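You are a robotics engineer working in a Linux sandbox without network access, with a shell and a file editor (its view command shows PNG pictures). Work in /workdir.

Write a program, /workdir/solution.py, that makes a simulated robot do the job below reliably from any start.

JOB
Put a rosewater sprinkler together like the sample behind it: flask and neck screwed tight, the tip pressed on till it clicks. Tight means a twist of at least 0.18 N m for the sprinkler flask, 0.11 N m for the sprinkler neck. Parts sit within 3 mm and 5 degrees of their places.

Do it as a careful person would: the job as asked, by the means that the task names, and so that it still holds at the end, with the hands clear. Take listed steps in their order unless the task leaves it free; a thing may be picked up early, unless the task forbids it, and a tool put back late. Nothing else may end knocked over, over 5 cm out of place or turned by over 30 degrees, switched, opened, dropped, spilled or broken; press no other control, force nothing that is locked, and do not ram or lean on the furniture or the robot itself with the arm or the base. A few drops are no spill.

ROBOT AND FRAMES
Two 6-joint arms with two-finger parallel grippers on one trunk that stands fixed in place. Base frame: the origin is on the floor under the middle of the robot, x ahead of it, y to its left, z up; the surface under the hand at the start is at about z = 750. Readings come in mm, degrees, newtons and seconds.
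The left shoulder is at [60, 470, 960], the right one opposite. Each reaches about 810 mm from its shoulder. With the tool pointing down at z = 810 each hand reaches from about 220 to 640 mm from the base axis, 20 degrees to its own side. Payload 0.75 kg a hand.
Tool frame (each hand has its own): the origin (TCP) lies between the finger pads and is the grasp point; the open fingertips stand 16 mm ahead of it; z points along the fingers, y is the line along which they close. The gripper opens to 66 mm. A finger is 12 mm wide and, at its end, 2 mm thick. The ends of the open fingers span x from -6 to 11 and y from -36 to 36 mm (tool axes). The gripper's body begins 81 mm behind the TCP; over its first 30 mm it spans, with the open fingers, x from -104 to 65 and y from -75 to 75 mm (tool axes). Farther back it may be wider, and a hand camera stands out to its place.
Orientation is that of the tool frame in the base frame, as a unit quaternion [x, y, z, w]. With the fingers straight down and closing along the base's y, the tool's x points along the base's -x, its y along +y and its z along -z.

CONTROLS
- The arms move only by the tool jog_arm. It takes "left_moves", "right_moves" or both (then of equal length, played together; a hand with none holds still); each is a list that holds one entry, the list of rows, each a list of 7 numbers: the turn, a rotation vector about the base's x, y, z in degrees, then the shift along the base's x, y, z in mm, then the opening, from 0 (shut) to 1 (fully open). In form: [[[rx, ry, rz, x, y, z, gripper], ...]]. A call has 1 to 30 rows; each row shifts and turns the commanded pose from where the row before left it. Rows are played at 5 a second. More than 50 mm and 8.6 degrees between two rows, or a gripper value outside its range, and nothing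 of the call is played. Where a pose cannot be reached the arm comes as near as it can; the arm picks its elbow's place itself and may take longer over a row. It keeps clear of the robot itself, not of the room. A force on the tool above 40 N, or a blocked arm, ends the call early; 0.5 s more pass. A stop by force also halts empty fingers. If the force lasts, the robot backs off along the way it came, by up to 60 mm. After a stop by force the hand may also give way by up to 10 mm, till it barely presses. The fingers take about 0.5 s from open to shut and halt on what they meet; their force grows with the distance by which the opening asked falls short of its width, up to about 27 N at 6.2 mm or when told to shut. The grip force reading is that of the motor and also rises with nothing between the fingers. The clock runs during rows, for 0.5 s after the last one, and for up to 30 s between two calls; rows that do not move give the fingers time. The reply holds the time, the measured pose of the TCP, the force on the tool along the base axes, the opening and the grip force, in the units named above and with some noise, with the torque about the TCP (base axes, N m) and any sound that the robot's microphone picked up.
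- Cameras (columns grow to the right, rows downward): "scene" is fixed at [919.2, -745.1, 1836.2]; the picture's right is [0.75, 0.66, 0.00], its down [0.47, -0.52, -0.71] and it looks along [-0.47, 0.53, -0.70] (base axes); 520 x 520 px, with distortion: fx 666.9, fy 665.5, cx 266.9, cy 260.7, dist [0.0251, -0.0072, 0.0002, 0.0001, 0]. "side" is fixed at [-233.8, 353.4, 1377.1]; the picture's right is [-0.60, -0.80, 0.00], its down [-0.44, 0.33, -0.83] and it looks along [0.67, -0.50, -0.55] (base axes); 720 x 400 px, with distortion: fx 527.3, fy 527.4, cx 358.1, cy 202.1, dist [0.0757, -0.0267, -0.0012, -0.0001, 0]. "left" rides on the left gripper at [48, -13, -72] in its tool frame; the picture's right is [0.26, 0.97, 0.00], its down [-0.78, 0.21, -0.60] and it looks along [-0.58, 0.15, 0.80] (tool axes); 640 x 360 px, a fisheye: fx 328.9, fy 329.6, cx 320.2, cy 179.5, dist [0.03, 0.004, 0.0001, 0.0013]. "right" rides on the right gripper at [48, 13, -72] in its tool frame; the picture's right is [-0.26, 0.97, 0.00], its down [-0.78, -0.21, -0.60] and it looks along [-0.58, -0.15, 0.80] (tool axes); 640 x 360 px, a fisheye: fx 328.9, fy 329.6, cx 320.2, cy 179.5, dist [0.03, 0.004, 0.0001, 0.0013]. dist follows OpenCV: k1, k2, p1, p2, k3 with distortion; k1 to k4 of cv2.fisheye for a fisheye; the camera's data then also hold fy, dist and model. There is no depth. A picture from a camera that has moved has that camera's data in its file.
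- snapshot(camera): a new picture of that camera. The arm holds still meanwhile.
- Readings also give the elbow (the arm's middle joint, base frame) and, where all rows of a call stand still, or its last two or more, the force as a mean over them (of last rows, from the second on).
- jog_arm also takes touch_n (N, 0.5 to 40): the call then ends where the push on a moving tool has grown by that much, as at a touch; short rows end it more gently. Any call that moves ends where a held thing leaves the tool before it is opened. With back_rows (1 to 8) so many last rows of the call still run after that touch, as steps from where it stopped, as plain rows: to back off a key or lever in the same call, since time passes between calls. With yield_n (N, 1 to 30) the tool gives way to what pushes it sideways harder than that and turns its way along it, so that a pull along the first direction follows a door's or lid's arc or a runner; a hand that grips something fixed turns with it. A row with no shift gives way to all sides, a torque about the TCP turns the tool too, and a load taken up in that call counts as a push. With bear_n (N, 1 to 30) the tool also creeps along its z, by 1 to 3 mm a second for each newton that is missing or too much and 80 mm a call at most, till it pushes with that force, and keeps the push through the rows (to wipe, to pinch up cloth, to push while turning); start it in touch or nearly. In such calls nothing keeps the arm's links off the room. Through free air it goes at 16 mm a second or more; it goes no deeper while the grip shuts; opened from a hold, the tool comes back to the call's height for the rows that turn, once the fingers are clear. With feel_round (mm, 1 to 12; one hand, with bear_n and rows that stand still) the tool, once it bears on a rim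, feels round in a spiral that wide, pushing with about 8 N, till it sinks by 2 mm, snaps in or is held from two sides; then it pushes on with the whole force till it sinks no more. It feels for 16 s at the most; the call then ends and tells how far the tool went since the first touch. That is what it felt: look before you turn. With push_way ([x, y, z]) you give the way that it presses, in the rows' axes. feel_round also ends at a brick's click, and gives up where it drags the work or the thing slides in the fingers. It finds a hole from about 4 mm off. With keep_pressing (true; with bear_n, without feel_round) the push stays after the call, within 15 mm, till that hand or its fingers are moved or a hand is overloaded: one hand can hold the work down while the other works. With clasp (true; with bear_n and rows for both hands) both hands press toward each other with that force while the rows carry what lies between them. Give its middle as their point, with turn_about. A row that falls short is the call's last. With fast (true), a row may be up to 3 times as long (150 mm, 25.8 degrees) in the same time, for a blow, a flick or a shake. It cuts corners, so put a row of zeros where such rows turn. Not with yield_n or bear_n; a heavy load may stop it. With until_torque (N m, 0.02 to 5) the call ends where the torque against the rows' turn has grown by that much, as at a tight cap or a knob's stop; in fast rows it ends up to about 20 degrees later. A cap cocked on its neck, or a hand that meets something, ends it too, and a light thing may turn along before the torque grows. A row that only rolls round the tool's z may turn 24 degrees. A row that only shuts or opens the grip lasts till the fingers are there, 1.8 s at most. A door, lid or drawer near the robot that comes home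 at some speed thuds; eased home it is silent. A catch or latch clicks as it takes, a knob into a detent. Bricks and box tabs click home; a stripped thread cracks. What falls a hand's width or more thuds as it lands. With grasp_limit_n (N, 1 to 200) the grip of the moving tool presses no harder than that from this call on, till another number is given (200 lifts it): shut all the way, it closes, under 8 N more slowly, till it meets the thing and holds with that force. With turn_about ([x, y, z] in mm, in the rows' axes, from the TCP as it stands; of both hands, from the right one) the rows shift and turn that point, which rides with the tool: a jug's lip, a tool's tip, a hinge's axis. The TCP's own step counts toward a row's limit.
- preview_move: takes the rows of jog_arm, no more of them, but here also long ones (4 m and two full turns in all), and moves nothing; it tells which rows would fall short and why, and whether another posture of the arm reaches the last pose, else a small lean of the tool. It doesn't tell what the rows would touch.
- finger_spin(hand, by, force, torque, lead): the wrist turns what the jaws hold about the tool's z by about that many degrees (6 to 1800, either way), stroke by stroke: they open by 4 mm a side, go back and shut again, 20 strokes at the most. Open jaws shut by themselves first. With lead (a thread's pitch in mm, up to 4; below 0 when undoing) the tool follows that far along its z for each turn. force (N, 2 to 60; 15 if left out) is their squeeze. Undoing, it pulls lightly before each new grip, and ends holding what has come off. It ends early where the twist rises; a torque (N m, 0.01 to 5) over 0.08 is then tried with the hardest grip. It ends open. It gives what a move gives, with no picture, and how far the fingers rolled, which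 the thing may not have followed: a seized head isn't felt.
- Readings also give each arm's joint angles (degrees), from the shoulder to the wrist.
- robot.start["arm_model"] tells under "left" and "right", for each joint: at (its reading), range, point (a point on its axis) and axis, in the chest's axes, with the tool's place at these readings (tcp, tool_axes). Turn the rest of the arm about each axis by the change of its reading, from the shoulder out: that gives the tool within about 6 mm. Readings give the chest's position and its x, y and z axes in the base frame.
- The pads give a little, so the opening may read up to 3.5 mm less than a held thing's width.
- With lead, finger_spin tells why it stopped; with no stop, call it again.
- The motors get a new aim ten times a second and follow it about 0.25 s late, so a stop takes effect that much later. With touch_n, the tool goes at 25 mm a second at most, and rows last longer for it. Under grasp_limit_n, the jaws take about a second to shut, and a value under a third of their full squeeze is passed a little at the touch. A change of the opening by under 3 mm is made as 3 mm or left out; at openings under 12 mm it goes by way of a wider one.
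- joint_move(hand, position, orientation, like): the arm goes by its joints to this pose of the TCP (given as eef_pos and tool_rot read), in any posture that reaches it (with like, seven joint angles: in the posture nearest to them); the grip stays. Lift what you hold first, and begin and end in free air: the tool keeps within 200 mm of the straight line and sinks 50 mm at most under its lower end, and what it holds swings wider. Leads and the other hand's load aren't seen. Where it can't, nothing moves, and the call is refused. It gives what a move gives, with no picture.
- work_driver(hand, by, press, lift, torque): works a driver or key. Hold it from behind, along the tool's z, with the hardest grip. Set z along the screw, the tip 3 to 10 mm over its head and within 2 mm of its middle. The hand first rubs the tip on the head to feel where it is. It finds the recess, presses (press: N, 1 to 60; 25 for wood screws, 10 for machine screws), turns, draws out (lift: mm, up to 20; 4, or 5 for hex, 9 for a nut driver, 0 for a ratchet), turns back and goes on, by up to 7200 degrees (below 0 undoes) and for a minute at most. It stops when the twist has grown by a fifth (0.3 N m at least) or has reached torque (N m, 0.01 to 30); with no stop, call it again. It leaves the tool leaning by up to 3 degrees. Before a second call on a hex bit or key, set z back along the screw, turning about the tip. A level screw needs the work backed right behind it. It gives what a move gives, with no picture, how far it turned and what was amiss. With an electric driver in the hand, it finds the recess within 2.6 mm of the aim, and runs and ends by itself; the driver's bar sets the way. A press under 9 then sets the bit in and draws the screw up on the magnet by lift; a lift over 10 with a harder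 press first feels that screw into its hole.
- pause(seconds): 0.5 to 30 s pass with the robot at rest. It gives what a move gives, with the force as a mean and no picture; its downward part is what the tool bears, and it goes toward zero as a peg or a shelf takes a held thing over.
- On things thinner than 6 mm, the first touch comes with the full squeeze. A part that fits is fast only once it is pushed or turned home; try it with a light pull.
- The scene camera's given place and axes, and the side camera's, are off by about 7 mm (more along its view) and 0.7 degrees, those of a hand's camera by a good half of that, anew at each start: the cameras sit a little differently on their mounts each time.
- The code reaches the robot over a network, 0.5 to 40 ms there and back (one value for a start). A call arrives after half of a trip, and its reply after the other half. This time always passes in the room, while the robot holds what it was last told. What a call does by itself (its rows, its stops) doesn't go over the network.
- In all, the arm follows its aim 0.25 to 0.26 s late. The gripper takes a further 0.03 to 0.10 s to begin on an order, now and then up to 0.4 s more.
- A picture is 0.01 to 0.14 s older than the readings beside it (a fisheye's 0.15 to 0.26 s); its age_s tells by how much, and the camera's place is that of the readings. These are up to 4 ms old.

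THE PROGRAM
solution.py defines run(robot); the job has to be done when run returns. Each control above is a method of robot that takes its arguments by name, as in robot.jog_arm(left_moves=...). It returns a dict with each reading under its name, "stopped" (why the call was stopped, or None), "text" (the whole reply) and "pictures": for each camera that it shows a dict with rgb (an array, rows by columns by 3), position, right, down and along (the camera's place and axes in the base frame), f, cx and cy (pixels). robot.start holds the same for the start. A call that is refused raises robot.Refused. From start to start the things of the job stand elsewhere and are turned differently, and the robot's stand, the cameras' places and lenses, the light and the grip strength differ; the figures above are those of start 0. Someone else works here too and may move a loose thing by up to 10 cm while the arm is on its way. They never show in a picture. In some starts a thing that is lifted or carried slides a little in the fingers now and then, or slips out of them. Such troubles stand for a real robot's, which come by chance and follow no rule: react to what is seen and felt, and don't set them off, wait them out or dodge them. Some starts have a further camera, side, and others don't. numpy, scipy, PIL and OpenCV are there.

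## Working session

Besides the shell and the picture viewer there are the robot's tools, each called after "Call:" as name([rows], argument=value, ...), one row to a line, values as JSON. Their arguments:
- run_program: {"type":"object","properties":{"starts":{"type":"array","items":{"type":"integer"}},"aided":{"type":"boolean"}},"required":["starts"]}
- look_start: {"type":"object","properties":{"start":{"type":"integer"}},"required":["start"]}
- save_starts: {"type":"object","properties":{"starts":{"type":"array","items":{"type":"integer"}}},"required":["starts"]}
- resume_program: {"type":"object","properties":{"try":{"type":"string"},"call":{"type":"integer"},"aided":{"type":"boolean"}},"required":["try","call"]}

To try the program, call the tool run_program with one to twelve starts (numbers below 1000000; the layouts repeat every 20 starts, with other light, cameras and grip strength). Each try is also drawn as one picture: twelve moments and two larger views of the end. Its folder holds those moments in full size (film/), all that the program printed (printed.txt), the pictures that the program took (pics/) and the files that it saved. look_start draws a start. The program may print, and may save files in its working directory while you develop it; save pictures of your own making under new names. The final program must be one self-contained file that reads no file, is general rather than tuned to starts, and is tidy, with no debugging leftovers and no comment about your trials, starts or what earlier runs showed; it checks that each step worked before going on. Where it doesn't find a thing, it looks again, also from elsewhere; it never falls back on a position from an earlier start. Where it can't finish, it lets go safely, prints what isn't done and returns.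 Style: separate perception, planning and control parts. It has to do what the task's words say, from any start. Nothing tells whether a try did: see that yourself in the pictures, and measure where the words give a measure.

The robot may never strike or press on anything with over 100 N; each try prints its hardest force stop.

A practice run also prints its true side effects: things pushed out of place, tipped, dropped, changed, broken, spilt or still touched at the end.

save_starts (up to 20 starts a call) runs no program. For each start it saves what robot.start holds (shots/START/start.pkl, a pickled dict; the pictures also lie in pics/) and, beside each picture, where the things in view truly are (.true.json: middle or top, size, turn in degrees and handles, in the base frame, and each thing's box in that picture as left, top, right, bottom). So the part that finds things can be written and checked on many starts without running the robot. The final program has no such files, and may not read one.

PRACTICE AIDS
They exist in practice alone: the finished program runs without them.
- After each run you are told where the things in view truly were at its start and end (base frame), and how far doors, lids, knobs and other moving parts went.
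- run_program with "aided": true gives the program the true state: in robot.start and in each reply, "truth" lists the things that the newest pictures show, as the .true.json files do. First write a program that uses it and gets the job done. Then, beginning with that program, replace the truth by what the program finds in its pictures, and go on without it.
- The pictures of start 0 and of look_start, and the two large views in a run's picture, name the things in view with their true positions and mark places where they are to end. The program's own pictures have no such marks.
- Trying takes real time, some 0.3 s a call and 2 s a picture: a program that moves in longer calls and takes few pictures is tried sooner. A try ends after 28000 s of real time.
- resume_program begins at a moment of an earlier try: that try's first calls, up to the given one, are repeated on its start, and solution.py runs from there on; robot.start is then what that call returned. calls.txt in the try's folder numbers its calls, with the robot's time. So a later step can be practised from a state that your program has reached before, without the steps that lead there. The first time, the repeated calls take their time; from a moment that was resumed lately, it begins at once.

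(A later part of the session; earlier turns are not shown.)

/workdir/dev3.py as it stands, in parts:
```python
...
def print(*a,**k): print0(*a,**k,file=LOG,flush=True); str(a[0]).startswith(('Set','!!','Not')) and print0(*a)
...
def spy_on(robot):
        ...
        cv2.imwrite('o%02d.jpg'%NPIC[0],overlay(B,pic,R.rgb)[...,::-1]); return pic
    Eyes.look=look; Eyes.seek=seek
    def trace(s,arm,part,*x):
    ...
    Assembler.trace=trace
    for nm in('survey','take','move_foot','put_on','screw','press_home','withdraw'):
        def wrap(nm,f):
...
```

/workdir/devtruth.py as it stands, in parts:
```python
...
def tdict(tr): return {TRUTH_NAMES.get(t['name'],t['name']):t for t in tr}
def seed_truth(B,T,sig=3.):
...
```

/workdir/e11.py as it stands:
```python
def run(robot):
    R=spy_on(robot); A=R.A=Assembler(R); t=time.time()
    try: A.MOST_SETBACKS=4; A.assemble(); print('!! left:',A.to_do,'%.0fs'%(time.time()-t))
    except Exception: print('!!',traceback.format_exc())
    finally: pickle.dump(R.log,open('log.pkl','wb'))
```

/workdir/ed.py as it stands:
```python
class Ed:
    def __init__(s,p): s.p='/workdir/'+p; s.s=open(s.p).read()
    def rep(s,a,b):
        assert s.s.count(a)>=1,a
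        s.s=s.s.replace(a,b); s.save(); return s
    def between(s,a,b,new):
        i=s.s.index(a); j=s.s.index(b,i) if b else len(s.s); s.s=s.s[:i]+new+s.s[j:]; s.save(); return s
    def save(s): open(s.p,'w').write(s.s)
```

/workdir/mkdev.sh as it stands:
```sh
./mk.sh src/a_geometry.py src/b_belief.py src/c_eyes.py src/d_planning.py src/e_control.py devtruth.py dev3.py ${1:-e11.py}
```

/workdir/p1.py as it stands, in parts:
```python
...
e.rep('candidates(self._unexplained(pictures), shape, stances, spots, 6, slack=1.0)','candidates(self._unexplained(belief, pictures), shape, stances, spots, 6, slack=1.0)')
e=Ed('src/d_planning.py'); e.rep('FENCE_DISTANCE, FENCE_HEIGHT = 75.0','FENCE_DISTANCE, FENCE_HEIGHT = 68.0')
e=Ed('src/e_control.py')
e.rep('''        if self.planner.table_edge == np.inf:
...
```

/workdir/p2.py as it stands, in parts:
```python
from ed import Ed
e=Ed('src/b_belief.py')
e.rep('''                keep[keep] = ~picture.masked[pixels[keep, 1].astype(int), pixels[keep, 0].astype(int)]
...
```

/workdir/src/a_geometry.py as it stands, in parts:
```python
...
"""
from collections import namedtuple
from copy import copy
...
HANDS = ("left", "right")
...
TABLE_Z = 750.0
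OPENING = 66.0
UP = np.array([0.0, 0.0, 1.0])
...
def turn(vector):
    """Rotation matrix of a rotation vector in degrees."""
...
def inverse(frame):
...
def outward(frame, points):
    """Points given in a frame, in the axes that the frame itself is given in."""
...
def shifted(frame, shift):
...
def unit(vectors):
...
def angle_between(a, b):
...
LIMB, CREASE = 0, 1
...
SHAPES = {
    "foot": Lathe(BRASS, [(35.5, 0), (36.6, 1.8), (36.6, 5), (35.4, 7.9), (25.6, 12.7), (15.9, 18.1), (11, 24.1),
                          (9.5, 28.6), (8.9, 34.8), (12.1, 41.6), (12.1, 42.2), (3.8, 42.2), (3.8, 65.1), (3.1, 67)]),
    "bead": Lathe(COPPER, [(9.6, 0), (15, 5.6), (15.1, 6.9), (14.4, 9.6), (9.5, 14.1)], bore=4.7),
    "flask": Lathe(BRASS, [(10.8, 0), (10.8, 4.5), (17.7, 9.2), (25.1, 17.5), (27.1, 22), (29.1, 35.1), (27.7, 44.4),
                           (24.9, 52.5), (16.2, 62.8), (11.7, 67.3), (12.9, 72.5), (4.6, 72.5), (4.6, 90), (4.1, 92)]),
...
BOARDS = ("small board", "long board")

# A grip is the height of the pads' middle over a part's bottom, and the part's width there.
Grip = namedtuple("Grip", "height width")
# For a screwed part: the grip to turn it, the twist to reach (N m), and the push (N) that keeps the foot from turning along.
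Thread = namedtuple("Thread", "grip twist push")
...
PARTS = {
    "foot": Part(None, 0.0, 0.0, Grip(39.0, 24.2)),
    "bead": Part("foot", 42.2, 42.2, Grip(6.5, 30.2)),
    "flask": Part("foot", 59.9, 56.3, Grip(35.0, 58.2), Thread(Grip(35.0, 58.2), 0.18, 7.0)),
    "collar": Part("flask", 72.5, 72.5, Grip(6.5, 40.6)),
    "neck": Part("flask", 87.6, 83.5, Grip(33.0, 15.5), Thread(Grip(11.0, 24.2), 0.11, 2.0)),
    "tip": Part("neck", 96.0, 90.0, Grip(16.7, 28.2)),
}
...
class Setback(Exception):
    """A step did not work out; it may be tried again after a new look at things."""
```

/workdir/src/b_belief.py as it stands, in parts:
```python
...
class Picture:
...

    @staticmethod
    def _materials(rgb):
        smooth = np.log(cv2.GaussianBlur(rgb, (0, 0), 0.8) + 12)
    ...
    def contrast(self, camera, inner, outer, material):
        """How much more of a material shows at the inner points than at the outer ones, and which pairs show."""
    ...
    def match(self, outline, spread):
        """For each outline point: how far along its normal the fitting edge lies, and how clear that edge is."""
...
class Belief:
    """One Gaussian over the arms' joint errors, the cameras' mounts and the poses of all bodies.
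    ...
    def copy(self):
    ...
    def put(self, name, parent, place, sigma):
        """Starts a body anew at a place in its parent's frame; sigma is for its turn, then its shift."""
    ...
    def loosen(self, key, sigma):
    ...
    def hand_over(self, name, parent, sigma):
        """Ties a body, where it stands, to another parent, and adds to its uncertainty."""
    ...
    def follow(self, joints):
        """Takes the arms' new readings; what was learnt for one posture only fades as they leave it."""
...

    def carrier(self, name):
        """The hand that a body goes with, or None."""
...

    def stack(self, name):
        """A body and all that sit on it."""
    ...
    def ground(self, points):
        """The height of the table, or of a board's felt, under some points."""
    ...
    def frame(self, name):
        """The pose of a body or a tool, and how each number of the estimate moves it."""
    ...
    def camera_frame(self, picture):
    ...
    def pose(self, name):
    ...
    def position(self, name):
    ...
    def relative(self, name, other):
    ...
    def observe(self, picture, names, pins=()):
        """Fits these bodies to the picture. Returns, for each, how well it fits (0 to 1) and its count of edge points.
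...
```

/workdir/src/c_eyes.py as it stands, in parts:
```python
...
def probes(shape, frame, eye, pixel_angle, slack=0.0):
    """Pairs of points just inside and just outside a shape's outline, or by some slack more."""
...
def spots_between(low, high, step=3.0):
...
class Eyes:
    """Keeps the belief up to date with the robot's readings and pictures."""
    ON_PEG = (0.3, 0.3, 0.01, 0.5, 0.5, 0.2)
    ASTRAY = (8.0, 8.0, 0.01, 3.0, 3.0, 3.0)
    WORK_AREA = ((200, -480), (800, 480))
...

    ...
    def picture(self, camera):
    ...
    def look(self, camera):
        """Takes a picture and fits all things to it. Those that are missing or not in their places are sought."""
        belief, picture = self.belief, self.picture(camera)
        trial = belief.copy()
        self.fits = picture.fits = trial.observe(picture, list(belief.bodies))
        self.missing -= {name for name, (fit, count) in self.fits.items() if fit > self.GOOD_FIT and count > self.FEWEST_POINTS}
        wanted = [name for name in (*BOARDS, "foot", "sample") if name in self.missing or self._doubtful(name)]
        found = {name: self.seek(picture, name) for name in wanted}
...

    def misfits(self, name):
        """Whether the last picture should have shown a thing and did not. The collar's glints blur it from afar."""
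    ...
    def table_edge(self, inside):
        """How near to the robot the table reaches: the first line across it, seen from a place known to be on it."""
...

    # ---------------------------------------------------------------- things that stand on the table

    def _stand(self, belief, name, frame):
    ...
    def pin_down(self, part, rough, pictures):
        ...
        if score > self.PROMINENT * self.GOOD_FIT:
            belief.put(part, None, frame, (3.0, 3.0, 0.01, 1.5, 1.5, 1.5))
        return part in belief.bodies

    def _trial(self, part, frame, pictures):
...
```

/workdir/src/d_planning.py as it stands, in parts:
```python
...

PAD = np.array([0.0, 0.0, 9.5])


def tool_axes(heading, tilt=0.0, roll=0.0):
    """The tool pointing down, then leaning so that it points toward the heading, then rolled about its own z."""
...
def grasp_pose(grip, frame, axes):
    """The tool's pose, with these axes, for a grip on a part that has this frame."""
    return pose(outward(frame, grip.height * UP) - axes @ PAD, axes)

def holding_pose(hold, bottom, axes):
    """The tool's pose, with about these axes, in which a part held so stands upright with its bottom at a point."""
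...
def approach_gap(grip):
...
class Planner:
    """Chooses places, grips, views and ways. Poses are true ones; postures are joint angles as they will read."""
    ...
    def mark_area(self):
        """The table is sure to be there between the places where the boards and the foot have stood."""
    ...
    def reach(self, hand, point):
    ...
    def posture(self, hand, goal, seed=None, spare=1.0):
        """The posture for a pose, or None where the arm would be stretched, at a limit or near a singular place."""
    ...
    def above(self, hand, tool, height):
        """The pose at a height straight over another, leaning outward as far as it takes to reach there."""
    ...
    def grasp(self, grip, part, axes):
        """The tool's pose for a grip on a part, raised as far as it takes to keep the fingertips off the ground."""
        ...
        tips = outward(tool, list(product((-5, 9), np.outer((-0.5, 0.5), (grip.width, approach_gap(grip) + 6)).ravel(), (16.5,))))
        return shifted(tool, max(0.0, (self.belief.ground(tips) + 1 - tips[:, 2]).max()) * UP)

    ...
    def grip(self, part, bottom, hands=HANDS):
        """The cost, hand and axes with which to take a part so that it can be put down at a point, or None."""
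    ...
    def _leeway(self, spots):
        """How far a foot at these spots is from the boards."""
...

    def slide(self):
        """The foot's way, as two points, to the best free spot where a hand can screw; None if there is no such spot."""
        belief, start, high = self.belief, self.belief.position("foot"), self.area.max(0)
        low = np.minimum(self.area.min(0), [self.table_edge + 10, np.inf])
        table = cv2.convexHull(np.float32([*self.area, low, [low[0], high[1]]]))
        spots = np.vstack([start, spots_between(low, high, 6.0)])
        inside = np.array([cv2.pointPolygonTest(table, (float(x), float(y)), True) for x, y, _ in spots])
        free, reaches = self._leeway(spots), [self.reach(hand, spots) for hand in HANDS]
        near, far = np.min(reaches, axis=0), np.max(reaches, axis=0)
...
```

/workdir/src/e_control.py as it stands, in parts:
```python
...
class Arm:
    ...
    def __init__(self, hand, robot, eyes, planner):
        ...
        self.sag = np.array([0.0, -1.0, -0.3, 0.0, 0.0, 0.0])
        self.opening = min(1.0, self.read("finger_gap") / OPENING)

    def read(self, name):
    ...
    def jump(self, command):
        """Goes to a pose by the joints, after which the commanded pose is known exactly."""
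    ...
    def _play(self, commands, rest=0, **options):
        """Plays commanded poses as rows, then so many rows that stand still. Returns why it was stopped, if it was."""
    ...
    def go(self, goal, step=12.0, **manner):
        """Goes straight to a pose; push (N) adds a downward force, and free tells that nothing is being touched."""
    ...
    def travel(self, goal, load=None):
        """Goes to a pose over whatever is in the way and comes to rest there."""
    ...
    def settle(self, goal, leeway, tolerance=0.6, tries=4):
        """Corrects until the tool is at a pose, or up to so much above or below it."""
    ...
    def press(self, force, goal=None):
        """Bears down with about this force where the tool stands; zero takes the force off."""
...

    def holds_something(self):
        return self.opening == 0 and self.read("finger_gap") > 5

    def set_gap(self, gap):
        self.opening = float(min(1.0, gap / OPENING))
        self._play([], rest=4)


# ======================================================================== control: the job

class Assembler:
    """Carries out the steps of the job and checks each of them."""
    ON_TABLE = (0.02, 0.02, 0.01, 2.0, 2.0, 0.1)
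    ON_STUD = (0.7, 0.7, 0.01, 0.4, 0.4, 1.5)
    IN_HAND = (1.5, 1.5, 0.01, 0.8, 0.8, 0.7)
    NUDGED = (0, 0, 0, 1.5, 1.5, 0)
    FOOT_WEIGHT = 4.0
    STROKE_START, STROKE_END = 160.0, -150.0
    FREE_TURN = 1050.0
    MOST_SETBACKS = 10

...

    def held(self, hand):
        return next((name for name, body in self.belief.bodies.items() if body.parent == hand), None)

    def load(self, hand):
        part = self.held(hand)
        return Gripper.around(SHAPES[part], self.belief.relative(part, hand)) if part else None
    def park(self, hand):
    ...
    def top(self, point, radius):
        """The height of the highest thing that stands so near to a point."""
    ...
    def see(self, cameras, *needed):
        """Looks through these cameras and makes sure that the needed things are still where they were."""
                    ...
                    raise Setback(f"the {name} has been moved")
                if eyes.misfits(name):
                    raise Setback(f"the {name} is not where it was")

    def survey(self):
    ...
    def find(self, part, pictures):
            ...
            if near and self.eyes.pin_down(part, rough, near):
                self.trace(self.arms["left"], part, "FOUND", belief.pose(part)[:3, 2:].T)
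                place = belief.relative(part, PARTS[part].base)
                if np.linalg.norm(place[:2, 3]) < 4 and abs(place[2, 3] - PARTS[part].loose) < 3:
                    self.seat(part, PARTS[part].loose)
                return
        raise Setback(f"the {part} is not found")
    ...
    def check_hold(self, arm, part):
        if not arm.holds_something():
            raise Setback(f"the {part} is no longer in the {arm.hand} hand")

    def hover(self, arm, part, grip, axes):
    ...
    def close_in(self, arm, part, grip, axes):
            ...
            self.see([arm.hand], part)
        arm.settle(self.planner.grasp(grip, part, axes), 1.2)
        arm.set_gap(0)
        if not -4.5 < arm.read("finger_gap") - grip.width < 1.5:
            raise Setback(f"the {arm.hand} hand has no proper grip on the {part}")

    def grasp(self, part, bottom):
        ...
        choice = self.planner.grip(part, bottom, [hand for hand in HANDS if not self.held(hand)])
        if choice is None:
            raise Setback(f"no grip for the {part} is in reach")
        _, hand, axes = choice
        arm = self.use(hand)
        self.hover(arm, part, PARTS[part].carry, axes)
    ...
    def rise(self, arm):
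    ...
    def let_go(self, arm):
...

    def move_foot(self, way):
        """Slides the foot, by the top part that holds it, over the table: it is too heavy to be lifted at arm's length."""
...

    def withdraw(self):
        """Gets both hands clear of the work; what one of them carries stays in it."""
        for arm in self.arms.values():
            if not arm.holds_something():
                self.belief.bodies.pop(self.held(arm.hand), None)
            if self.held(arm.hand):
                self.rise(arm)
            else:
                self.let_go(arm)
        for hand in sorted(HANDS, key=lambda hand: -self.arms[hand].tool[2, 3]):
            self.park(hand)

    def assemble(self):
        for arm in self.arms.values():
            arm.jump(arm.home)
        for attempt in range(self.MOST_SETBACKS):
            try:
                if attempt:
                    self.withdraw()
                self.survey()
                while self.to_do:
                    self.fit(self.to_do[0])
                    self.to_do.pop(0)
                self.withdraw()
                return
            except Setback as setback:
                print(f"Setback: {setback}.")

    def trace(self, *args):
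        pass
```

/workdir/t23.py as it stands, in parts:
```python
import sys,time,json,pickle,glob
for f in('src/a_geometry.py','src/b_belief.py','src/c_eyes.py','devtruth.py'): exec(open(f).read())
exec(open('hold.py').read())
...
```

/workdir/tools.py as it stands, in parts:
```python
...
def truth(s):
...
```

```bash
cd /workdir && cp -r src src_v2 && cat > p3.py <<'EOF'
from ed import Ed
g=Ed('src/a_geometry.py')
g.rep('''# A grip is the height of the pads' middle over a part's bottom, and the part's width there.
Grip = namedtuple("Grip", "height width")
''','''# A grip is a height over a part's bottom, the part's width there, and where between the fingers (tool axes) that height is to lie.
# Parts are carried deep in the fingers, so that they have room to slide.
Grip = namedtuple("Grip", "height width seat", defaults=((0.0, 0.0, 9.5),))
''')
g.rep('Grip(6.5, 30.2))','Grip(6.5, 30.2, (2.0, 0.0, 8.7)))')
g.rep('56.3, Grip(35.0, 58.2), Thread','56.3, Grip(35.0, 58.2, (0.0, 0.0, 3.5)), Thread')
g.rep('Grip(6.5, 40.6))','Grip(6.5, 40.6, (2.0, 0.0, 8.3)))')
g.rep('Grip(16.7, 28.2))','Grip(16.7, 28.2, (2.0, 0.0, 6.5)))')

b=Ed('src/b_belief.py')
b.rep('''    @staticmethod
    def sample(image''','''    def unmasked(self):
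        twin = copy(self)
        twin.masked = np.zeros_like(self.masked)
        return twin

    @staticmethod
    def sample(image''')
b.rep('''    def carrier(self, name):''','''    def held(self, hand):
        """The body that is in a hand, or None."""
        return next((name for name, body in self.bodies.items() if body.parent == hand), None)

    def carrier(self, name):''')

e=Ed('src/c_eyes.py')
e.rep('''    ASTRAY = (8.0''','''    ON_GROUND = (1.0, 1.0, 0.01, 2.0, 2.0, 0.3)
    SLID = (4.0, 4.0, 0.01, 0.8, 0.8, 1.0)
    ASTRAY = (8.0''')
e.rep('''        belief, picture = self.belief, self.picture(camera)
        trial = belief.copy()
''','''        belief, picture = self.belief, self.picture(camera)
        if belief.held(camera):
            self.follow_hold(picture, belief.held(camera))
        trial = belief.copy()
''')
e.rep('''    # ---------------------------------------------------------------- things that stand on the table
''','''    # ---------------------------------------------------------------- parts in the fingers

    def follow_hold(self, picture, part):
        """Searches a hand's picture for a part that may have slid or turned in its fingers, and moves it where it fits far better."""
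        belief, shape, hand = self.belief, SHAPES[part], picture.camera
        tool, hold, bare = belief.pose(hand), belief.relative(part, hand), picture.unmasked()
        camera, down = inverse(tool) @ belief.camera_frame(picture)[0], unit(-tool[2, :3] * [1, 0, 1])
        pivot = outward(hold, PARTS[part].carry.height * UP)

        def likelihood(shifts, place):
            aside = np.linalg.norm(shifts - np.maximum(shifts @ down, 0)[..., None] * down, axis=-1)
            return 1 / (1 + (aside / 7) ** 2) / (1 + (angle_between(place[:3, 2], hold[:3, 2]) / 40) ** 2)

        def refined(start):
            fit, place = self._held_fit(picture, part, start)
            return fit * likelihood(outward(place, PARTS[part].carry.height * UP) - pivot, place), place

        shifts = np.array(list(product(range(-9, 10), [0], range(-3, 15))), float)
        angles, rough = np.arange(-3, 4) * np.clip(330 / shape.height, 4, 10), []
        for sideways, forward in product([0] if part == "neck" else angles, angles):
            place = pose(pivot, turn([sideways, forward, 0])) @ shifted(hold, -pivot)
            pair = probes(shape, place, camera[:3, 3], 1 / picture.lens.focal[0], 0.2)
            scores = bare.contrast(camera, *(points + shifts[:, None] for points in pair), shape.material)[0].mean(1)
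            scores *= likelihood(shifts, place)
            rough.append((scores.max(), shifted(place, shifts[scores.argmax()])))
        score, place = max((refined(start) for _, start in sorted(rough, key=lambda entry: -entry[0])[:10]), key=lambda entry: entry[0])
        present = refined(hold)[0]
        if score > max(1.4 * present, present + 0.05):
            belief.put(part, hand, place, self.SLID)

    def _held_fit(self, picture, part, start):
        """Fits a held part to its hand's picture. Returns how well its edges fit, a ring's hole too, and the hold that it comes to."""
        trial = self.belief.copy()
        trial.put(part, picture.camera, start, self.SLID)
        trial.observe(picture, [part])
        outline = trial.outline(picture, [part])
        misses, quality = picture.match(outline, np.full(len(outline["kind"]), Belief.SPREADS[-1]))
        kinds = [(outline["name"] == part) & (outline["kind"] == kind) for kind in ((LIMB, CREASE) if SHAPES[part].bore else (LIMB,))]
        fit = sum((quality * (np.abs(misses) < 1.2))[mine].sum() / max(mine.sum(), 1) for mine in kinds)
        return fit, trial.relative(part, picture.camera)

    # ---------------------------------------------------------------- things that stand on the table
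''')
e.rep('''            belief.put(part, None, frame, (3.0, 3.0, 0.01, 1.5, 1.5, 1.5))
        return part in belief.bodies
''','''            self._lodge(part, frame)
        return part in belief.bodies

    def _lodge(self, part, frame):
        """Starts a found part anew: on its base, its peg or the ground where it stands on one of them, else just as it was seen."""
        belief, base = self.belief, PARTS[part].base
        board = next(name for name in BOARDS if part in SHAPES[name].pegs)
        along, height = SHAPES[board].pegs[part]
        rests = [(board, [along, 0, height], self.ON_PEG), (None, [*frame[:2, 3], belief.ground(frame[:3, 3])], self.ON_GROUND)]
        if base in belief.stack("foot"):
            rests.append((base, PARTS[part].loose * UP, self.ON_PEG))
        for parent, point, sigma in rests:
            if angle_between(frame[:3, 2], UP) < 10 and np.linalg.norm(outward(belief.pose(parent), point) - frame[:3, 3]) < 4:
                belief.put(part, parent, pose(point), sigma)
                return
        belief.put(part, None, frame, (3.0, 3.0, 0.01, 1.5, 1.5, 1.5))
''')

p=Ed('src/d_planning.py')
p.rep('''PAD = np.array([0.0, 0.0, 9.5])


''','')
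p.rep('axes @ PAD','axes @ grip.seat')
p.rep('self.belief.ground(tips) + 1 - tips','self.belief.ground(tips) - tips')
p.rep('''    def slide(self):
        """The foot's way, as two points, to the best free spot where a hand can screw; None if there is no such spot."""
        belief, start, high = self.belief, self.belief.position("foot"), self.area.max(0)
        low = np.minimum(self.area.min(0), [self.table_edge + 10, np.inf])
        table = cv2.convexHull(np.float32([*self.area, low, [low[0], high[1]]]))
        spots = np.vstack([start, spots_between(low, high, 6.0)])
        inside = np.array([cv2.pointPolygonTest(table, (float(x), float(y)), True) for x, y, _ in spots])
''','''    def _table_spots(self):
        """The foot's place and a grid of spots, and how far each lies within the known part of the table."""
        low, high = np.minimum(self.area.min(0), [self.table_edge + 10, np.inf]), self.area.max(0)
        table = cv2.convexHull(np.float32([*self.area, low, [low[0], high[1]]]))
        spots = np.vstack([self.belief.position("foot"), spots_between(low, high, 6.0)])
        return spots, np.array([cv2.pointPolygonTest(table, (float(x), float(y)), True) for x, y, _ in spots])

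    def spare_place(self, hand, part):
        """The tool's pose for standing a held part on a free spot of the table near by, or None."""
        belief, room, hold = self.belief, self.room(), self.belief.relative(part, hand)
        spots, inside = self._table_spots()
        free = self._leeway(spots) + SHAPES["foot"].radius - approach_gap(PARTS[part].carry) / 2
        cost = np.linalg.norm(spots - belief.position(part), axis=1) / 300 + np.maximum(50 - inside, 0) / 12 + np.maximum(25 - free, 0) / 5
        cost += np.maximum(self.reach(hand, spots) - 500, 0) / 60
        for name in set(belief.bodies) - {*BOARDS, part}:
            cost += np.maximum((165 if name == "sample" else 120) - np.linalg.norm((spots - belief.position(name))[:, :2], axis=1), 0) / 30
        fits = (inside > 10) & (free > 8)
        for spot in spots[fits][np.argsort(cost[fits])][:200:4]:
            putting = self.putting(hand, part, hold, spot, room)
            if putting:
                return holding_pose(hold, spot, putting[1])
        return None

    def slide(self):
        """The foot's way, as two points, to the best free spot where a hand can screw; None if there is no such spot."""
        belief, start = self.belief, self.belief.position("foot")
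        spots, inside = self._table_spots()
''')

c=Ed('src/e_control.py')
c.rep('''        self.opening = min(1.0, self.read("finger_gap") / OPENING)
''','''        self.opening, self.grip = min(1.0, self.read("finger_gap") / OPENING), None
''')
c.rep('''    def holds_something(self):
        return self.opening == 0 and self.read("finger_gap") > 5

    def set_gap(self, gap):
        self.opening = float(min(1.0, gap / OPENING))
        self._play([], rest=4)
''','''    def set_gap(self, gap):
        self.opening = float(min(1.0, gap / OPENING))
        self._play([], rest=4)

    def shut(self, grip):
        self.grip = grip
        self.set_gap(0)

    def holds_something(self):
        return self.opening == 0 and self.read("finger_gap") > 5

    def holds_properly(self):
        return self.holds_something() and -4.5 < self.read("finger_gap") - self.grip.width < 1.5
''')
c.rep('''    def held(self, hand):
        return next((name for name, body in self.belief.bodies.items() if body.parent == hand), None)

''','')
c.rep('self.held(','self.belief.held(')
c.rep('''                if eyes.misfits(name):
''','''                if eyes.misfits(name) and not self.belief.carrier(name):
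''')
c.rep('''                self.trace(self.arms["left"], part, "FOUND", belief.pose(part)[:3, 2:].T)
                place = belief.relative(part, PARTS[part].base)
                if np.linalg.norm(place[:2, 3]) < 4 and abs(place[2, 3] - PARTS[part].loose) < 3:
                    self.seat(part, PARTS[part].loose)
''','''                self.trace(self.arms["left"], part, "FOUND", belief.bodies[part].parent, belief.pose(part)[:3, 2:].T)
''')
c.rep('''        if not arm.holds_something():
            raise Setback(f"the {part} is no longer in the {arm.hand} hand")
''','''        if not arm.holds_properly():
            raise Setback(f"the {arm.hand} hand has no proper grip on the {part}")
''')
c.rep('''        arm.settle(self.planner.grasp(grip, part, axes), 1.2)
        arm.set_gap(0)
        if not -4.5 < arm.read("finger_gap") - grip.width < 1.5:
            raise Setback(f"the {arm.hand} hand has no proper grip on the {part}")
''','''        goal = self.planner.grasp(grip, part, axes)
        arm.settle(goal, 1.2)
        if goal[2, 3] > grasp_pose(grip, self.belief.pose(part), axes)[2, 3] + 0.5:
            arm.press(self.TOUCH)
        arm.shut(grip)
        self.check_hold(arm, part)
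''')
c.rep('''    FOOT_WEIGHT = 4.0
''','''    FOOT_WEIGHT, TOUCH = 4.0, 1.5
''')
c.rep('''    def move_foot(self, way):''','''    def set_down(self, arm, part):
        """Stands a held part on a free spot of the table; where there is none in reach, it stays in the hand."""
        belief, goal = self.belief, self.planner.spare_place(arm.hand, part)
        if goal is None:
            return
        spot = outward(goal, belief.relative(part, arm.hand)[:3, 3])
        arm.travel(self.planner.above(arm.hand, goal, max(goal[2, 3], self.top(spot, 60) - TABLE_Z + goal[2, 3]) + 35), self.load(arm.hand))
        belief.loosen(part, self.IN_HAND)
        self.see([arm.hand])
        goal = holding_pose(belief.relative(part, arm.hand), spot, goal[:3, :3])
        arm.go(shifted(goal, 10 * UP), step=6)
        arm.go(goal, step=2, push=self.TOUCH, free=False, rest=1)
        self.trace(arm, part, "SET DOWN")
        belief.put(part, None, pose([*belief.position(part)[:2], TABLE_Z]), self.eyes.ON_GROUND)
        self.let_go(arm)

    def move_foot(self, way):''')
c.between('    def withdraw(self):','    def trace(','''    def withdraw(self):
        """Gets both hands empty and clear of the work."""
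        belief = self.belief
        for arm in self.arms.values():
            if not arm.holds_something():
                belief.bodies.pop(belief.held(arm.hand), None)
            if belief.held(arm.hand):
                self.rise(arm)
            else:
                self.let_go(arm)
        for hand in sorted(HANDS, key=lambda hand: (bool(belief.held(hand)), -self.arms[hand].tool[2, 3])):
            if belief.held(hand):
                self.set_down(self.arms[hand], belief.held(hand))
            self.park(hand)

    def assemble(self):
        """Fits the parts in their order. After a setback it clears the hands and looks at everything anew."""
        setbacks = []
        for arm in self.arms.values():
            arm.jump(arm.home)
        while self.to_do and len(setbacks) < self.MOST_SETBACKS and setbacks[-self.MOST_REPEATS:] != setbacks[-1:] * self.MOST_REPEATS:
            try:
                if setbacks:
                    self.withdraw()
                self.survey()
                while self.to_do:
                    self.fit(self.to_do[0])
                    self.to_do.pop(0)
            except Setback as setback:
                print(f"Setback: {setback}.")
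                setbacks.append(str(setback))
        self.withdraw()

''')
c.rep('MOST_SETBACKS = 10','MOST_SETBACKS, MOST_REPEATS = 16, 5')
EOF
python p3.py; grep -n "setbacks\[" src/e_control.py
```

```text
538:        while self.to_do and len(setbacks) < self.MOST_SETBACKS and setbacks[-self.MOST_REPEATS:] != setbacks[-1:] * self.MOST_REPEATS:
```

```bash
cd /workdir && cat > p4.py <<'EOF'
from ed import Ed
c=Ed('src/e_control.py')
c.rep('max(goal[2, 3], self.top(spot, 60) - TABLE_Z + goal[2, 3]) + 35)','goal[2, 3] + 45)')
c.between('    def assemble(self):','    def trace(','''    def assemble(self):
        """Fits the parts in their order. After a setback it clears the hands and looks at everything anew."""
        setbacks = Counter()
        for arm in self.arms.values():
            arm.jump(arm.home)
        while self.to_do and sum(setbacks.values()) < self.MOST_SETBACKS and self.MOST_REPEATS not in setbacks.values():
            try:
                if setbacks:
                    self.withdraw()
                self.survey()
                while self.to_do:
                    self.fit(self.to_do[0])
                    self.to_do.pop(0)
            except Setback as setback:
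                print(f"Setback: {setback}.")
                setbacks[str(setback)] += 1
        self.withdraw()

''')
c.rep('''        if choice is None:
            raise''','''        if choice is None:
            if part in self.to_do and self.belief.bodies[part].parent is None:
                del self.belief.bodies[part]
            raise''')
Ed('src/a_geometry.py').rep('from collections import namedtuple','from collections import Counter, namedtuple')
Ed('e11.py').rep('A.MOST_SETBACKS=4','A.MOST_SETBACKS=7')
Ed('dev3.py').rep("'press_home','withdraw'","'press_home','withdraw','set_down'").rep("    Eyes.look=look; Eyes.seek=seek","""    fh0=Eyes.follow_hold
    def fh(s,p,n):
        a=s.belief.relative(n,p.camera); t=time.time(); fh0(s,p,n); b=s.belief.relative(n,p.camera); piv=PARTS[n].carry.height*UP
        if np.abs(a-b).max()>1e-6: print('!! slid',n,(outward(b,piv)-outward(a,piv)).round(1),'%.0fdeg'%angle_between(a[:3,2],b[:3,2]),'#%d'%(len(R.log)-1))
    Eyes.follow_hold=fh
    Eyes.look=look; Eyes.seek=seek""")
EOF
python p4.py; cat > t25.py <<'EOF'
import time,sys
for f in('src/a_geometry.py','src/b_belief.py','src/c_eyes.py','src/d_planning.py','devtruth.py'): exec(open(f).read())
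from tools import *
class Fake:
    def snapshot(s,camera): return s.r
for s in (map(int,sys.argv[1:]) if sys.argv[1:] else range(20)):
    S=load(s); T=tdict(list(truth(s).values())); F=Fake(); F.start=F.r=S; E=Eyes(F); B=E.belief; seed_truth(B,T); P=Planner(B); P.mark_area(); t=time.time()
    B.put('sample',None,pose([*T['sample']['centre'][:2],750]),[.1]*6); P.table_edge=E.table_edge(P.area[:,0].min()); seed_truth(B,T)
    if s==8: B.put('foot',None,pose([569,88,750]),[.1]*6); P.mark_area()
    way=P.slide()
    site=way[1]; out='%2d'%s
    for n,p in PARTS.items():
        bottom=site if n=='foot' else B.position(p.base)+p.loose*UP
        g=P.grip(n,bottom); out+=' | %s '%n[:4]+('%s%2d %.1f'%(g[1][0],angle_between(g[2][:,2],-UP)+.5,g[0]) if g else 'NONE')
        if g and n!='foot':
            h=g[1]; tool=P.grasp(p.carry,n,g[2]); j=dict(B.joints); j[h]=P.posture(h,tool); B.follow(j); B.hand_over(n,h,[.1]*6)
            sp=P.spare_place(h,n)
            if sp is None: out+=' NOSPOT'
            else:
                q=outward(sp,B.relative(n,h)[:3,3]); B.put(n,None,pose(q),[.1]*6); g2=P.grip(n,bottom)
                out+=' d%d f%d '%(np.linalg.norm((q-site)[:2]),P._leeway(q[None])[0]+36.6)+('%s%2d'%(g2[1][0],angle_between(g2[2][:,2],-UP)+.5) if g2 else 'NOREGRIP')
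        B.put(n,p.base,pose(site if n=='foot' else p.home*UP),[.1]*6)
    print(out,'%.1fs'%(time.time()-t),flush=True)
EOF
export OMP_NUM_THREADS=1; python t25.py
```

```text
 0 | foot l 0 0.6 | bead r12 1.9 d85 f53 r12 | flas l 0 0.3 d248 f58 l 0 | coll l 0 0.2 d243 f57 l 0 | neck r20 3.2 d115 f45 l 0 | tip r20 2.0 d110 f51 r20 8.0s
 1 | foot r28 1.5 | bead r12 1.8 d128 f71 r12 | flas l 0 0.5 d231 f59 l 0 | coll l 0 0.0 d231 f59 l 0 | neck r20 3.1 d128 f71 r20 | tip l28 2.3 d224 f51 l 0 7.0s
 2 | foot l 0 0.7 | bead r12 1.9 d120 f57 r12 | flas l 0 0.4 d222 f59 l 0 | coll l 0 0.0 d216 f58 l 0 | neck r20 3.1 d253 f46 r20 | tip l12 1.8 d216 f52 l 0 8.2s
 3 | foot r12 1.2 | bead r12 1.9 d97 f70 r 0 | flas l 0 1.1 d126 f61 l12 | coll l12 0.9 d118 f58 l12 | neck r 0 0.5 d223 f44 r 0 | tip r 0 2.1 d229 f51 r 0 9.3s
 4 | foot r12 1.4 | bead r12 1.8 d120 f65 r 0 | flas l 0 1.3 d270 f64 l 0 | coll l12 0.6 d264 f56 l12 | neck r 0 0.7 d120 f65 r 0 | tip r 0 1.0 d127 f53 r12 4.1s
 5 | foot r12 0.6 | bead r12 1.7 d150 f62 r 0 | flas l12 2.0 d234 f60 l12 | coll l12 0.9 d174 f57 l12 | neck r 0 0.5 d175 f48 r 0 | tip r12 0.6 d120 f51 r 0 3.0s
 6 | foot l 0 0.2 | bead r12 2.5 d144 f60 r12 | flas l 0 0.5 d118 f70 l 0 | coll l 0 0.0 d123 f59 l 0 | neck r20 2.9 d174 f45 l28 | tip r28 1.4 d120 f52 l12 10.9s
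 7 | foot l 0 0.5 | bead r12 1.9 d85 f68 l 0 | flas l 0 0.2 d74 f71 l 0 | coll l 0 0.6 d116 f71 l 0 | neck r20 3.2 d119 f61 l 0 | tip l12 2.3 d119 f61 l 0 19.4s
 8 | foot l28 1.5 | bead r12 1.5 d162 f64 r 0 | flas l28 3.5 d203 f62 l28 | coll l28 2.3 d208 f56 l28 | neck r 0 1.2 d162 f64 r 0 | tip r28 2.8 d150 f52 r12 10.5s
 9 | foot l 0 0.3 | bead l20 1.8 d120 f81 l 0 | flas l 0 0.5 d264 f58 l 0 | coll l 0 0.3 d123 f62 l 0 | neck l36 2.5 d120 f81 l 0 | tip r28 1.4 d120 f53 l 0 7.6s
10 | foot l28 1.4 | bead r12 1.8 d229 f52 r 0 | flas l 0 1.4 d110 f72 l12 | coll l12 0.6 d116 f61 l12 | neck r 0 0.5 d228 f46 r 0 | tip r12 0.6 d223 f51 r 0 6.3s
11 | foot l 0 0.9 | bead l20 3.7 d83 f78 l 0 | flas l 0 0.3 d85 f72 l 0 | coll l 0 0.2 d110 f57 l20 | neck l36 3.2 d116 f45 l 0 | tip r36 3.0 d131 f52 l12 13.4s
12 | foot l 0 1.6 | bead l28 1.8 d168 f53 l 0 | flas l 0 1.0 d184 f58 l 0 | coll l12 1.0 d182 f59 l 0 | neck l36 3.4 d144 f43 l 0 | tip l12 0.6 d125 f43 l12 5.2s
13 | foot l 0 0.0 | bead r12 2.0 d128 f54 l12 | flas l 0 0.3 d118 f65 l 0 | coll l 0 0.3 d120 f57 l 0 | neck r20 2.9 d157 f44 l12 | tip r28 1.4 d121 f49 l 0 7.7s
14 | foot r20 1.7 | bead r12 1.8 d122 f68 r12 | flas l12 2.5 d216 f57 l20 | coll l20 1.0 d216 f57 l20 | neck r 0 0.5 d122 f68 r 0 | tip r12 0.6 d127 f52 r12 9.1s
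15 | foot l 0 0.3 | bead l20 1.0 d114 f66 l 0 | flas l 0 0.3 d114 f66 l 0 | coll l 0 0.2 d120 f68 l 0 | neck l36 2.5 d120 f68 l 0 | tip l 0 0.0 d120 f57 l 0 3.3s
16 | foot l12 1.2 | bead r12 2.0 d139 f51 l12 | flas l 0 0.3 d198 f58 l 0 | coll l 0 0.3 d134 f59 l 0 | neck r20 3.1 d174 f44 l20 | tip r28 1.4 d121 f52 l 0 8.3s
17 | foot l28 1.5 | bead r12 1.9 d72 f53 r 0 | flas l12 2.7 d162 f59 l20 | coll l20 1.0 d121 f57 l20 | neck r 0 0.2 d120 f44 r 0 | tip r12 1.0 d121 f50 l28 8.0s
18 | foot r 0 0.5 | bead r12 1.8 d256 f55 r 0 | flas l12 1.9 d194 f56 l12 | coll l20 1.1 d194 f56 l12 | neck r 0 0.7 d243 f45 r 0 | tip r 0 0.9 d244 f51 r 0 5.8s
19 | foot l 0 1.5 | bead r12 2.1 d94 f78 l 0 | flas l 0 0.3 d192 f60 l 0 | coll l 0 0.3 d120 f59 l 0 | neck r20 3.0 d118 f68 r20 | tip l12 2.3 d120 f53 l 0 12.8s
```

```bash
cd /workdir && python - <<'EOF'
from ed import Ed
Ed('src/d_planning.py').rep('axis=1), 0) / 30\n','axis=1), 0) / 12\n')
EOF
./mkdev.sh e11.py; python -c "import ast;ast.parse(open('solution.py').read())"
```

```text
(no output)
```

Call:
run_program(starts=[5,9,10,12,13,14,15,16], aided=true)

```text
start 5: the program ran to its end; ended at 963 s after 546 calls; force stops 0; side effects: none; picture: runs/039_start5/film.png
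truly, at the start (base frame, mm): sprinkler foot middle [413.0, -7.0, 783.0], turned 55.0 degrees; copper bead middle [452.0, -173.0, 777.0], turned 100.0 degrees; green petal collar middle [454.0, 113.0, 775.0], turned 87.0 degrees; sprinkler flask middle [458.0, 203.0, 808.0], turned 87.0 degrees; sprinkler neck middle [462.0, -232.0, 811.0], turned 100.0 degrees; pierced sprinkler tip middle [442.0, -114.0, 776.0], turned 100.0 degrees; long peg board middle [452.0, -173.0, 764.0], turned -80.0 degrees; water jug middle [400.0, -450.0, 855.0], turned -70.0 degrees; small peg board middle [456.0, 158.0, 764.0], turned -93.0 degrees; sample sign middle [548.0, 106.0, 769.0], turned -83.0 degrees; sample sprinkler middle [652.0, 87.0, 879.0], turned 67.0 degrees
truly, at the end (base frame, mm): sprinkler foot middle [335.0, -42.0, 783.0], turned 43.0 degrees; copper bead middle [335.0, -43.0, 799.0], turned -157.0 degrees; green petal collar middle [335.0, -43.0, 883.0], turned 109.0 degrees; sprinkler flask middle [335.0, -42.0, 852.0], turned -32.0 degrees; sprinkler neck middle [335.0, -42.0, 938.0], turned 41.0 degrees; pierced sprinkler tip middle [335.0, -42.0, 993.0], turned 114.0 degrees; water jug middle [400.0, -450.0, 855.0], turned -70.0 degrees; long peg board middle [452.0, -173.0, 764.0], turned -80.0 degrees; small peg board middle [459.0, 159.0, 764.0], turned -92.0 degrees
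Setback: the left arm was stopped: stopped in row 7 (left hand): the held thing left the tool; the commanded pose is now the measured one.
!! left: [] 909s

start 9: the program ran to its end; ended at 894 s after 346 calls; force stops 0; side effects: none; picture: runs/039_start9/film.png
truly, at the start (base frame, mm): sprinkler foot middle [402.0, 141.0, 783.0], turned 70.0 degrees; copper bead middle [401.0, -61.0, 777.0], turned 81.0 degrees; green petal collar middle [391.0, 270.0, 775.0], turned 92.0 degrees; sprinkler flask middle [389.0, 360.0, 808.0], turned 92.0 degrees; sprinkler neck middle [391.0, -120.0, 811.0], turned 81.0 degrees; pierced sprinkler tip middle [410.0, -1.0, 776.0], turned 81.0 degrees; long peg board middle [401.0, -61.0, 764.0], turned -99.0 degrees; water jug middle [350.0, -300.0, 855.0], turned -70.0 degrees; sample sprinkler middle [573.0, 327.0, 879.0], turned 113.0 degrees; small peg board middle [390.0, 315.0, 764.0], turned -88.0 degrees; sample sign middle [526.0, 193.0, 769.0], turned -104.0 degrees; red and green broom middle [715.0, 29.0, 774.0], turned 16.0 degrees; white paper wrapper middle [671.0, 322.0, 751.0], its own corners [[675.0, 297.0, 750.0], [694.0, 333.0, 750.0], [667.0, 347.0, 750.0], [649.0, 312.0, 750.0]], 100% lying open; black oil bottle middle [563.0, 616.0, 772.0], turned 58.0 degrees; lid middle [521.0, 643.0, 772.0], turned 58.0 degrees
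truly, at the end (base frame, mm): sprinkler foot middle [272.0, 88.0, 783.0], turned 60.0 degrees; copper bead middle [272.0, 87.0, 799.0], turned 98.0 degrees; green petal collar middle [391.0, 270.0, 775.0], turned 92.0 degrees; sprinkler flask middle [273.0, 209.0, 796.0], turned 119.0 degrees; sprinkler neck middle [391.0, -120.0, 811.0], turned 81.0 degrees; pierced sprinkler tip middle [410.0, -1.0, 776.0], turned 81.0 degrees; water jug middle [350.0, -300.0, 855.0], turned -70.0 degrees; small peg board middle [389.0, 315.0, 764.0], turned -88.0 degrees; sample sprinkler middle [573.0, 327.0, 879.0], turned 113.0 degrees; sample sign middle [526.0, 193.0, 769.0], turned -104.0 degrees; long peg board middle [401.0, -61.0, 764.0], turned -99.0 degrees
Setback: the foot is not where it was.
Setback: the foot is not where it was.
Setback: the foot is not where it was.
Setback: the foot is not where it was.
!! slid flask [-0.1  0.1 13. ] 0deg #328
Setback: the foot is not where it was.
!! left: ['flask', 'collar', 'neck', 'tip'] 708s

start 10: the program ran to its end; ended at 813 s after 488 calls; force stops 0; side effects: none; picture: runs/039_start10/film.png
truly, at the start (base frame, mm): sprinkler foot middle [452.0, 0.0, 783.0], turned 108.0 degrees; copper bead middle [398.0, -214.0, 777.0], turned 104.0 degrees; green petal collar middle [387.0, 123.0, 775.0], turned 106.0 degrees; sprinkler flask middle [362.0, 209.0, 808.0], turned 106.0 degrees; sprinkler neck middle [413.0, -272.0, 811.0], turned 104.0 degrees; pierced sprinkler tip middle [383.0, -156.0, 776.0], turned 104.0 degrees; small peg board middle [375.0, 166.0, 764.0], turned -74.0 degrees; sample sprinkler middle [539.0, 208.0, 879.0], turned 57.0 degrees; long peg board middle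 [398.0, -214.0, 764.0], turned -76.0 degrees; water jug middle [400.0, -450.0, 855.0], turned -70.0 degrees; sample sign middle [608.0, -13.0, 769.0], turned -78.0 degrees
truly, at the end (base frame, mm): sprinkler foot middle [338.0, -42.0, 783.0], turned 93.0 degrees; copper bead middle [338.0, -41.0, 799.0], turned -139.0 degrees; green petal collar middle [339.0, -43.0, 883.0], turned 82.0 degrees; sprinkler flask middle [338.0, -42.0, 852.0], turned -16.0 degrees; sprinkler neck middle [338.0, -42.0, 938.0], turned 52.0 degrees; pierced sprinkler tip middle [338.0, -42.0, 993.0], turned 136.0 degrees; water jug middle [400.0, -450.0, 855.0], turned -70.0 degrees; long peg board middle [398.0, -214.0, 764.0], turned -76.0 degrees; small peg board middle [375.0, 166.0, 764.0], turned -74.0 degrees; sample sprinkler middle [539.0, 208.0, 879.0], turned 57.0 degrees
!! left: [] 765s

start 12: the program ran to its end; ended at 831 s after 520 calls; force stops 0; side effects: none; picture: runs/039_start12/film.png
truly, at the start (base frame, mm): sprinkler foot middle [447.0, 109.0, 783.0], turned 72.0 degrees; copper bead middle [399.0, -76.0, 777.0], turned 102.0 degrees; green petal collar middle [331.0, 132.0, 775.0], turned 93.0 degrees; sprinkler flask middle [326.0, 222.0, 808.0], turned 93.0 degrees; sprinkler neck middle [411.0, -135.0, 811.0], turned 102.0 degrees; pierced sprinkler tip middle [386.0, -18.0, 776.0], turned 102.0 degrees; long peg board middle [399.0, -76.0, 764.0], turned -78.0 degrees; water jug middle [400.0, -300.0, 855.0], turned -70.0 degrees; small peg board middle [328.0, 177.0, 764.0], turned -87.0 degrees; sample sign middle [472.0, 297.0, 769.0], turned -65.0 degrees; sample sprinkler middle [636.0, 330.0, 879.0], turned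 123.0 degrees
truly, at the end (base frame, mm): sprinkler foot middle [440.0, 111.0, 783.0], turned 47.0 degrees; copper bead middle [439.0, 112.0, 799.0], turned 92.0 degrees; green petal collar middle [439.0, 112.0, 883.0], turned 46.0 degrees; sprinkler flask middle [440.0, 111.0, 852.0], turned -11.0 degrees; sprinkler neck middle [440.0, 111.0, 938.0], turned 94.0 degrees; pierced sprinkler tip middle [440.0, 111.0, 993.0], turned 98.0 degrees; water jug middle [400.0, -300.0, 855.0], turned -70.0 degrees; small peg board middle [328.0, 177.0, 764.0], turned -87.0 degrees; sample sign middle [472.0, 297.0, 769.0], turned -65.0 degrees; long peg board middle [397.0, -73.0, 764.0], turned -79.0 degrees
!! slid collar [ 0.8 -0.6  5.2] 5deg #266
!! slid neck [5.5 0.1 6.7] 0deg #320
!! left: [] 836s

start 13: the program ran to its end; ended at 864 s after 538 calls; force stops 0; side effects: none; picture: runs/039_start13/film.png
truly, at the start (base frame, mm): sprinkler foot middle [365.0, 139.0, 783.0], turned 121.0 degrees; copper bead middle [398.0, -83.0, 777.0], turned 81.0 degrees; green petal collar middle [371.0, 277.0, 775.0], turned 111.0 degrees; sprinkler flask middle [339.0, 361.0, 808.0], turned 111.0 degrees; sprinkler neck middle [388.0, -143.0, 811.0], turned 81.0 degrees; pierced sprinkler tip middle [407.0, -24.0, 776.0], turned 81.0 degrees; long peg board middle [398.0, -83.0, 764.0], turned -99.0 degrees; small peg board middle [355.0, 319.0, 764.0], turned -69.0 degrees; water jug middle [350.0, -300.0, 855.0], turned -70.0 degrees; sample sprinkler middle [592.0, 309.0, 879.0], turned 93.0 degrees; sample sign middle [487.0, 206.0, 769.0], turned -72.0 degrees; white paper wrapper middle [671.0, 322.0, 751.0], its own corners [[675.0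, 297.0, 750.0], [694.0, 332.0, 750.0], [667.0, 347.0, 750.0], [649.0, 311.0, 750.0]], 100% lying open; red and green broom middle [715.0, 29.0, 774.0], turned 16.0 degrees
truly, at the end (base frame, mm): sprinkler foot middle [325.0, 76.0, 783.0], turned 78.0 degrees; copper bead middle [325.0, 77.0, 799.0], turned -159.0 degrees; green petal collar middle [324.0, 76.0, 883.0], turned 107.0 degrees; sprinkler flask middle [325.0, 76.0, 852.0], turned 58.0 degrees; sprinkler neck middle [325.0, 76.0, 938.0], turned 129.0 degrees; pierced sprinkler tip middle [325.0, 76.0, 993.0], turned 96.0 degrees; water jug middle [350.0, -300.0, 855.0], turned -70.0 degrees; small peg board middle [354.0, 319.0, 764.0], turned -69.0 degrees; sample sign middle [487.0, 206.0, 769.0], turned -72.0 degrees; sample sprinkler middle [592.0, 309.0, 879.0], turned 93.0 degrees; long peg board middle [398.0, -83.0, 764.0], turned -99.0 degrees
!! left: [] 835s

start 14: the program ran to its end; ended at 914 s after 607 calls; force stops 0; side effects: none; picture: runs/039_start14/film.png
truly, at the start (base frame, mm): sprinkler foot middle [513.0, -65.0, 783.0], turned 109.0 degrees; copper bead middle [427.0, -237.0, 777.0], turned 97.0 degrees; green petal collar middle [430.0, 56.0, 775.0], turned 72.0 degrees; sprinkler flask middle [458.0, 142.0, 808.0], turned 72.0 degrees; sprinkler neck middle [434.0, -297.0, 811.0], turned 97.0 degrees; pierced sprinkler tip middle [420.0, -178.0, 776.0], turned 97.0 degrees; small peg board middle [444.0, 99.0, 764.0], turned -108.0 degrees; long peg board middle [427.0, -237.0, 764.0], turned -83.0 degrees; sample sign middle [599.0, 83.0, 769.0], turned -93.0 degrees; water jug middle [450.0, -500.0, 855.0], turned -70.0 degrees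; sample sprinkler middle [680.0, 20.0, 879.0], turned 61.0 degrees
truly, at the end (base frame, mm): sprinkler foot middle [367.0, -63.0, 783.0], turned 126.0 degrees; copper bead middle [367.0, -63.0, 799.0], turned -177.0 degrees; green petal collar middle [367.0, -64.0, 883.0], turned 51.0 degrees; sprinkler flask middle [367.0, -63.0, 852.0], turned -29.0 degrees; sprinkler neck middle [367.0, -63.0, 938.0], turned 40.0 degrees; pierced sprinkler tip middle [367.0, -63.0, 993.0], turned 110.0 degrees; water jug middle [450.0, -500.0, 855.0], turned -70.0 degrees; long peg board middle [427.0, -237.0, 764.0], turned -83.0 degrees; small peg board middle [443.0, 100.0, 764.0], turned -107.0 degrees
!! left: [] 866s

start 15: the program ran to its end; ended at 1339 s after 732 calls; force stops 0; side effects: none; picture: runs/039_start15/film.png
truly, at the start (base frame, mm): sprinkler foot middle [445.0, 125.0, 783.0], turned 104.0 degrees; copper bead middle [400.0, -35.0, 777.0], turned 109.0 degrees; green petal collar middle [371.0, 241.0, 775.0], turned 100.0 degrees; sprinkler flask middle [355.0, 330.0, 808.0], turned 100.0 degrees; sprinkler neck middle [420.0, -92.0, 811.0], turned 109.0 degrees; pierced sprinkler tip middle [381.0, 21.0, 776.0], turned 109.0 degrees; long peg board middle [400.0, -35.0, 764.0], turned -71.0 degrees; water jug middle [400.0, -300.0, 855.0], turned -70.0 degrees; small peg board middle [363.0, 286.0, 764.0], turned -80.0 degrees; sample sign middle [533.0, 271.0, 769.0], turned -72.0 degrees; sample sprinkler middle [630.0, 226.0, 879.0], turned 110.0 degrees
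truly, at the end (base frame, mm): sprinkler foot middle [314.0, 136.0, 783.0], turned 112.0 degrees; copper bead middle [313.0, 137.0, 799.0], turned 93.0 degrees; green petal collar middle [315.0, 137.0, 883.0], turned 64.0 degrees; sprinkler flask middle [314.0, 136.0, 852.0], turned 72.0 degrees; sprinkler neck middle [314.0, 136.0, 938.0], turned 80.0 degrees; pierced sprinkler tip middle [314.0, 136.0, 993.0], turned 106.0 degrees; water jug middle [400.0, -300.0, 855.0], turned -70.0 degrees; small peg board middle [362.0, 286.0, 764.0], turned -79.0 degrees; sample sign middle [533.0, 271.0, 769.0], turned -72.0 degrees
Setback: the left arm was stopped: stopped in row 7 (left hand): the held thing left the tool; the commanded pose is now the measured one.
Setback: the left arm was stopped: stopped in row 14 (left hand): the held thing left the tool; the commanded pose is now the measured one.
Setback: the tip does not click.
!! left: [] 1159s

start 16: the program ran to its end; ended at 1643 s after 784 calls; force stops 0; side effects: none; picture: runs/039_start16/film.png
truly, at the start (base frame, mm): sprinkler foot middle [458.0, 61.0, 783.0], turned 88.0 degrees; copper bead middle [395.0, -84.0, 777.0], turned 88.0 degrees; green petal collar middle [448.0, 202.0, 775.0], turned 101.0 degrees; sprinkler flask middle [431.0, 291.0, 808.0], turned 101.0 degrees; sprinkler neck middle [393.0, -144.0, 811.0], turned 88.0 degrees; pierced sprinkler tip middle [397.0, -24.0, 776.0], turned 88.0 degrees; small peg board middle [439.0, 246.0, 764.0], turned -79.0 degrees; long peg board middle [395.0, -84.0, 764.0], turned -92.0 degrees; sample sprinkler middle [619.0, 196.0, 879.0], turned 102.0 degrees; water jug middle [400.0, -350.0, 855.0], turned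 -70.0 degrees; sample sign middle [549.0, 85.0, 769.0], turned -102.0 degrees
truly, at the end (base frame, mm): sprinkler foot middle [311.0, 145.0, 783.0], turned 36.0 degrees; copper bead middle [311.0, 144.0, 799.0], turned -31.0 degrees; green petal collar middle [311.0, 145.0, 883.0], turned 112.0 degrees; sprinkler flask middle [311.0, 145.0, 852.0], turned 79.0 degrees; sprinkler neck middle [311.0, 145.0, 938.0], turned 71.0 degrees; pierced sprinkler tip middle [319.0, 268.0, 764.0], turned 149.0 degrees; water jug middle [400.0, -350.0, 855.0], turned -70.0 degrees; small peg board middle [439.0, 247.0, 764.0], turned -78.0 degrees; long peg board middle [399.0, -87.0, 764.0], turned -94.0 degrees
Setback: the left hand has no proper grip on the foot.
Setback: the right arm was stopped: stopped in row 18 (right hand): the held thing left the tool; the commanded pose is now the measured one.
Setback: the left arm was stopped: stopped in row 1 (left hand): the held thing left the tool; the commanded pose is now the measured one.
Setback: the left hand has no proper grip on the bead.
Setback: the bead is not where it was.
!! slid bead [ 0.3 -0.3  1. ] 21deg #330
Setback: the right hand finds no way.
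!! slid tip [-0.3  0.4 -0.9] 8deg #766
Setback: the left hand has no proper grip on the tip.
!! left: ['tip'] 1292s
```

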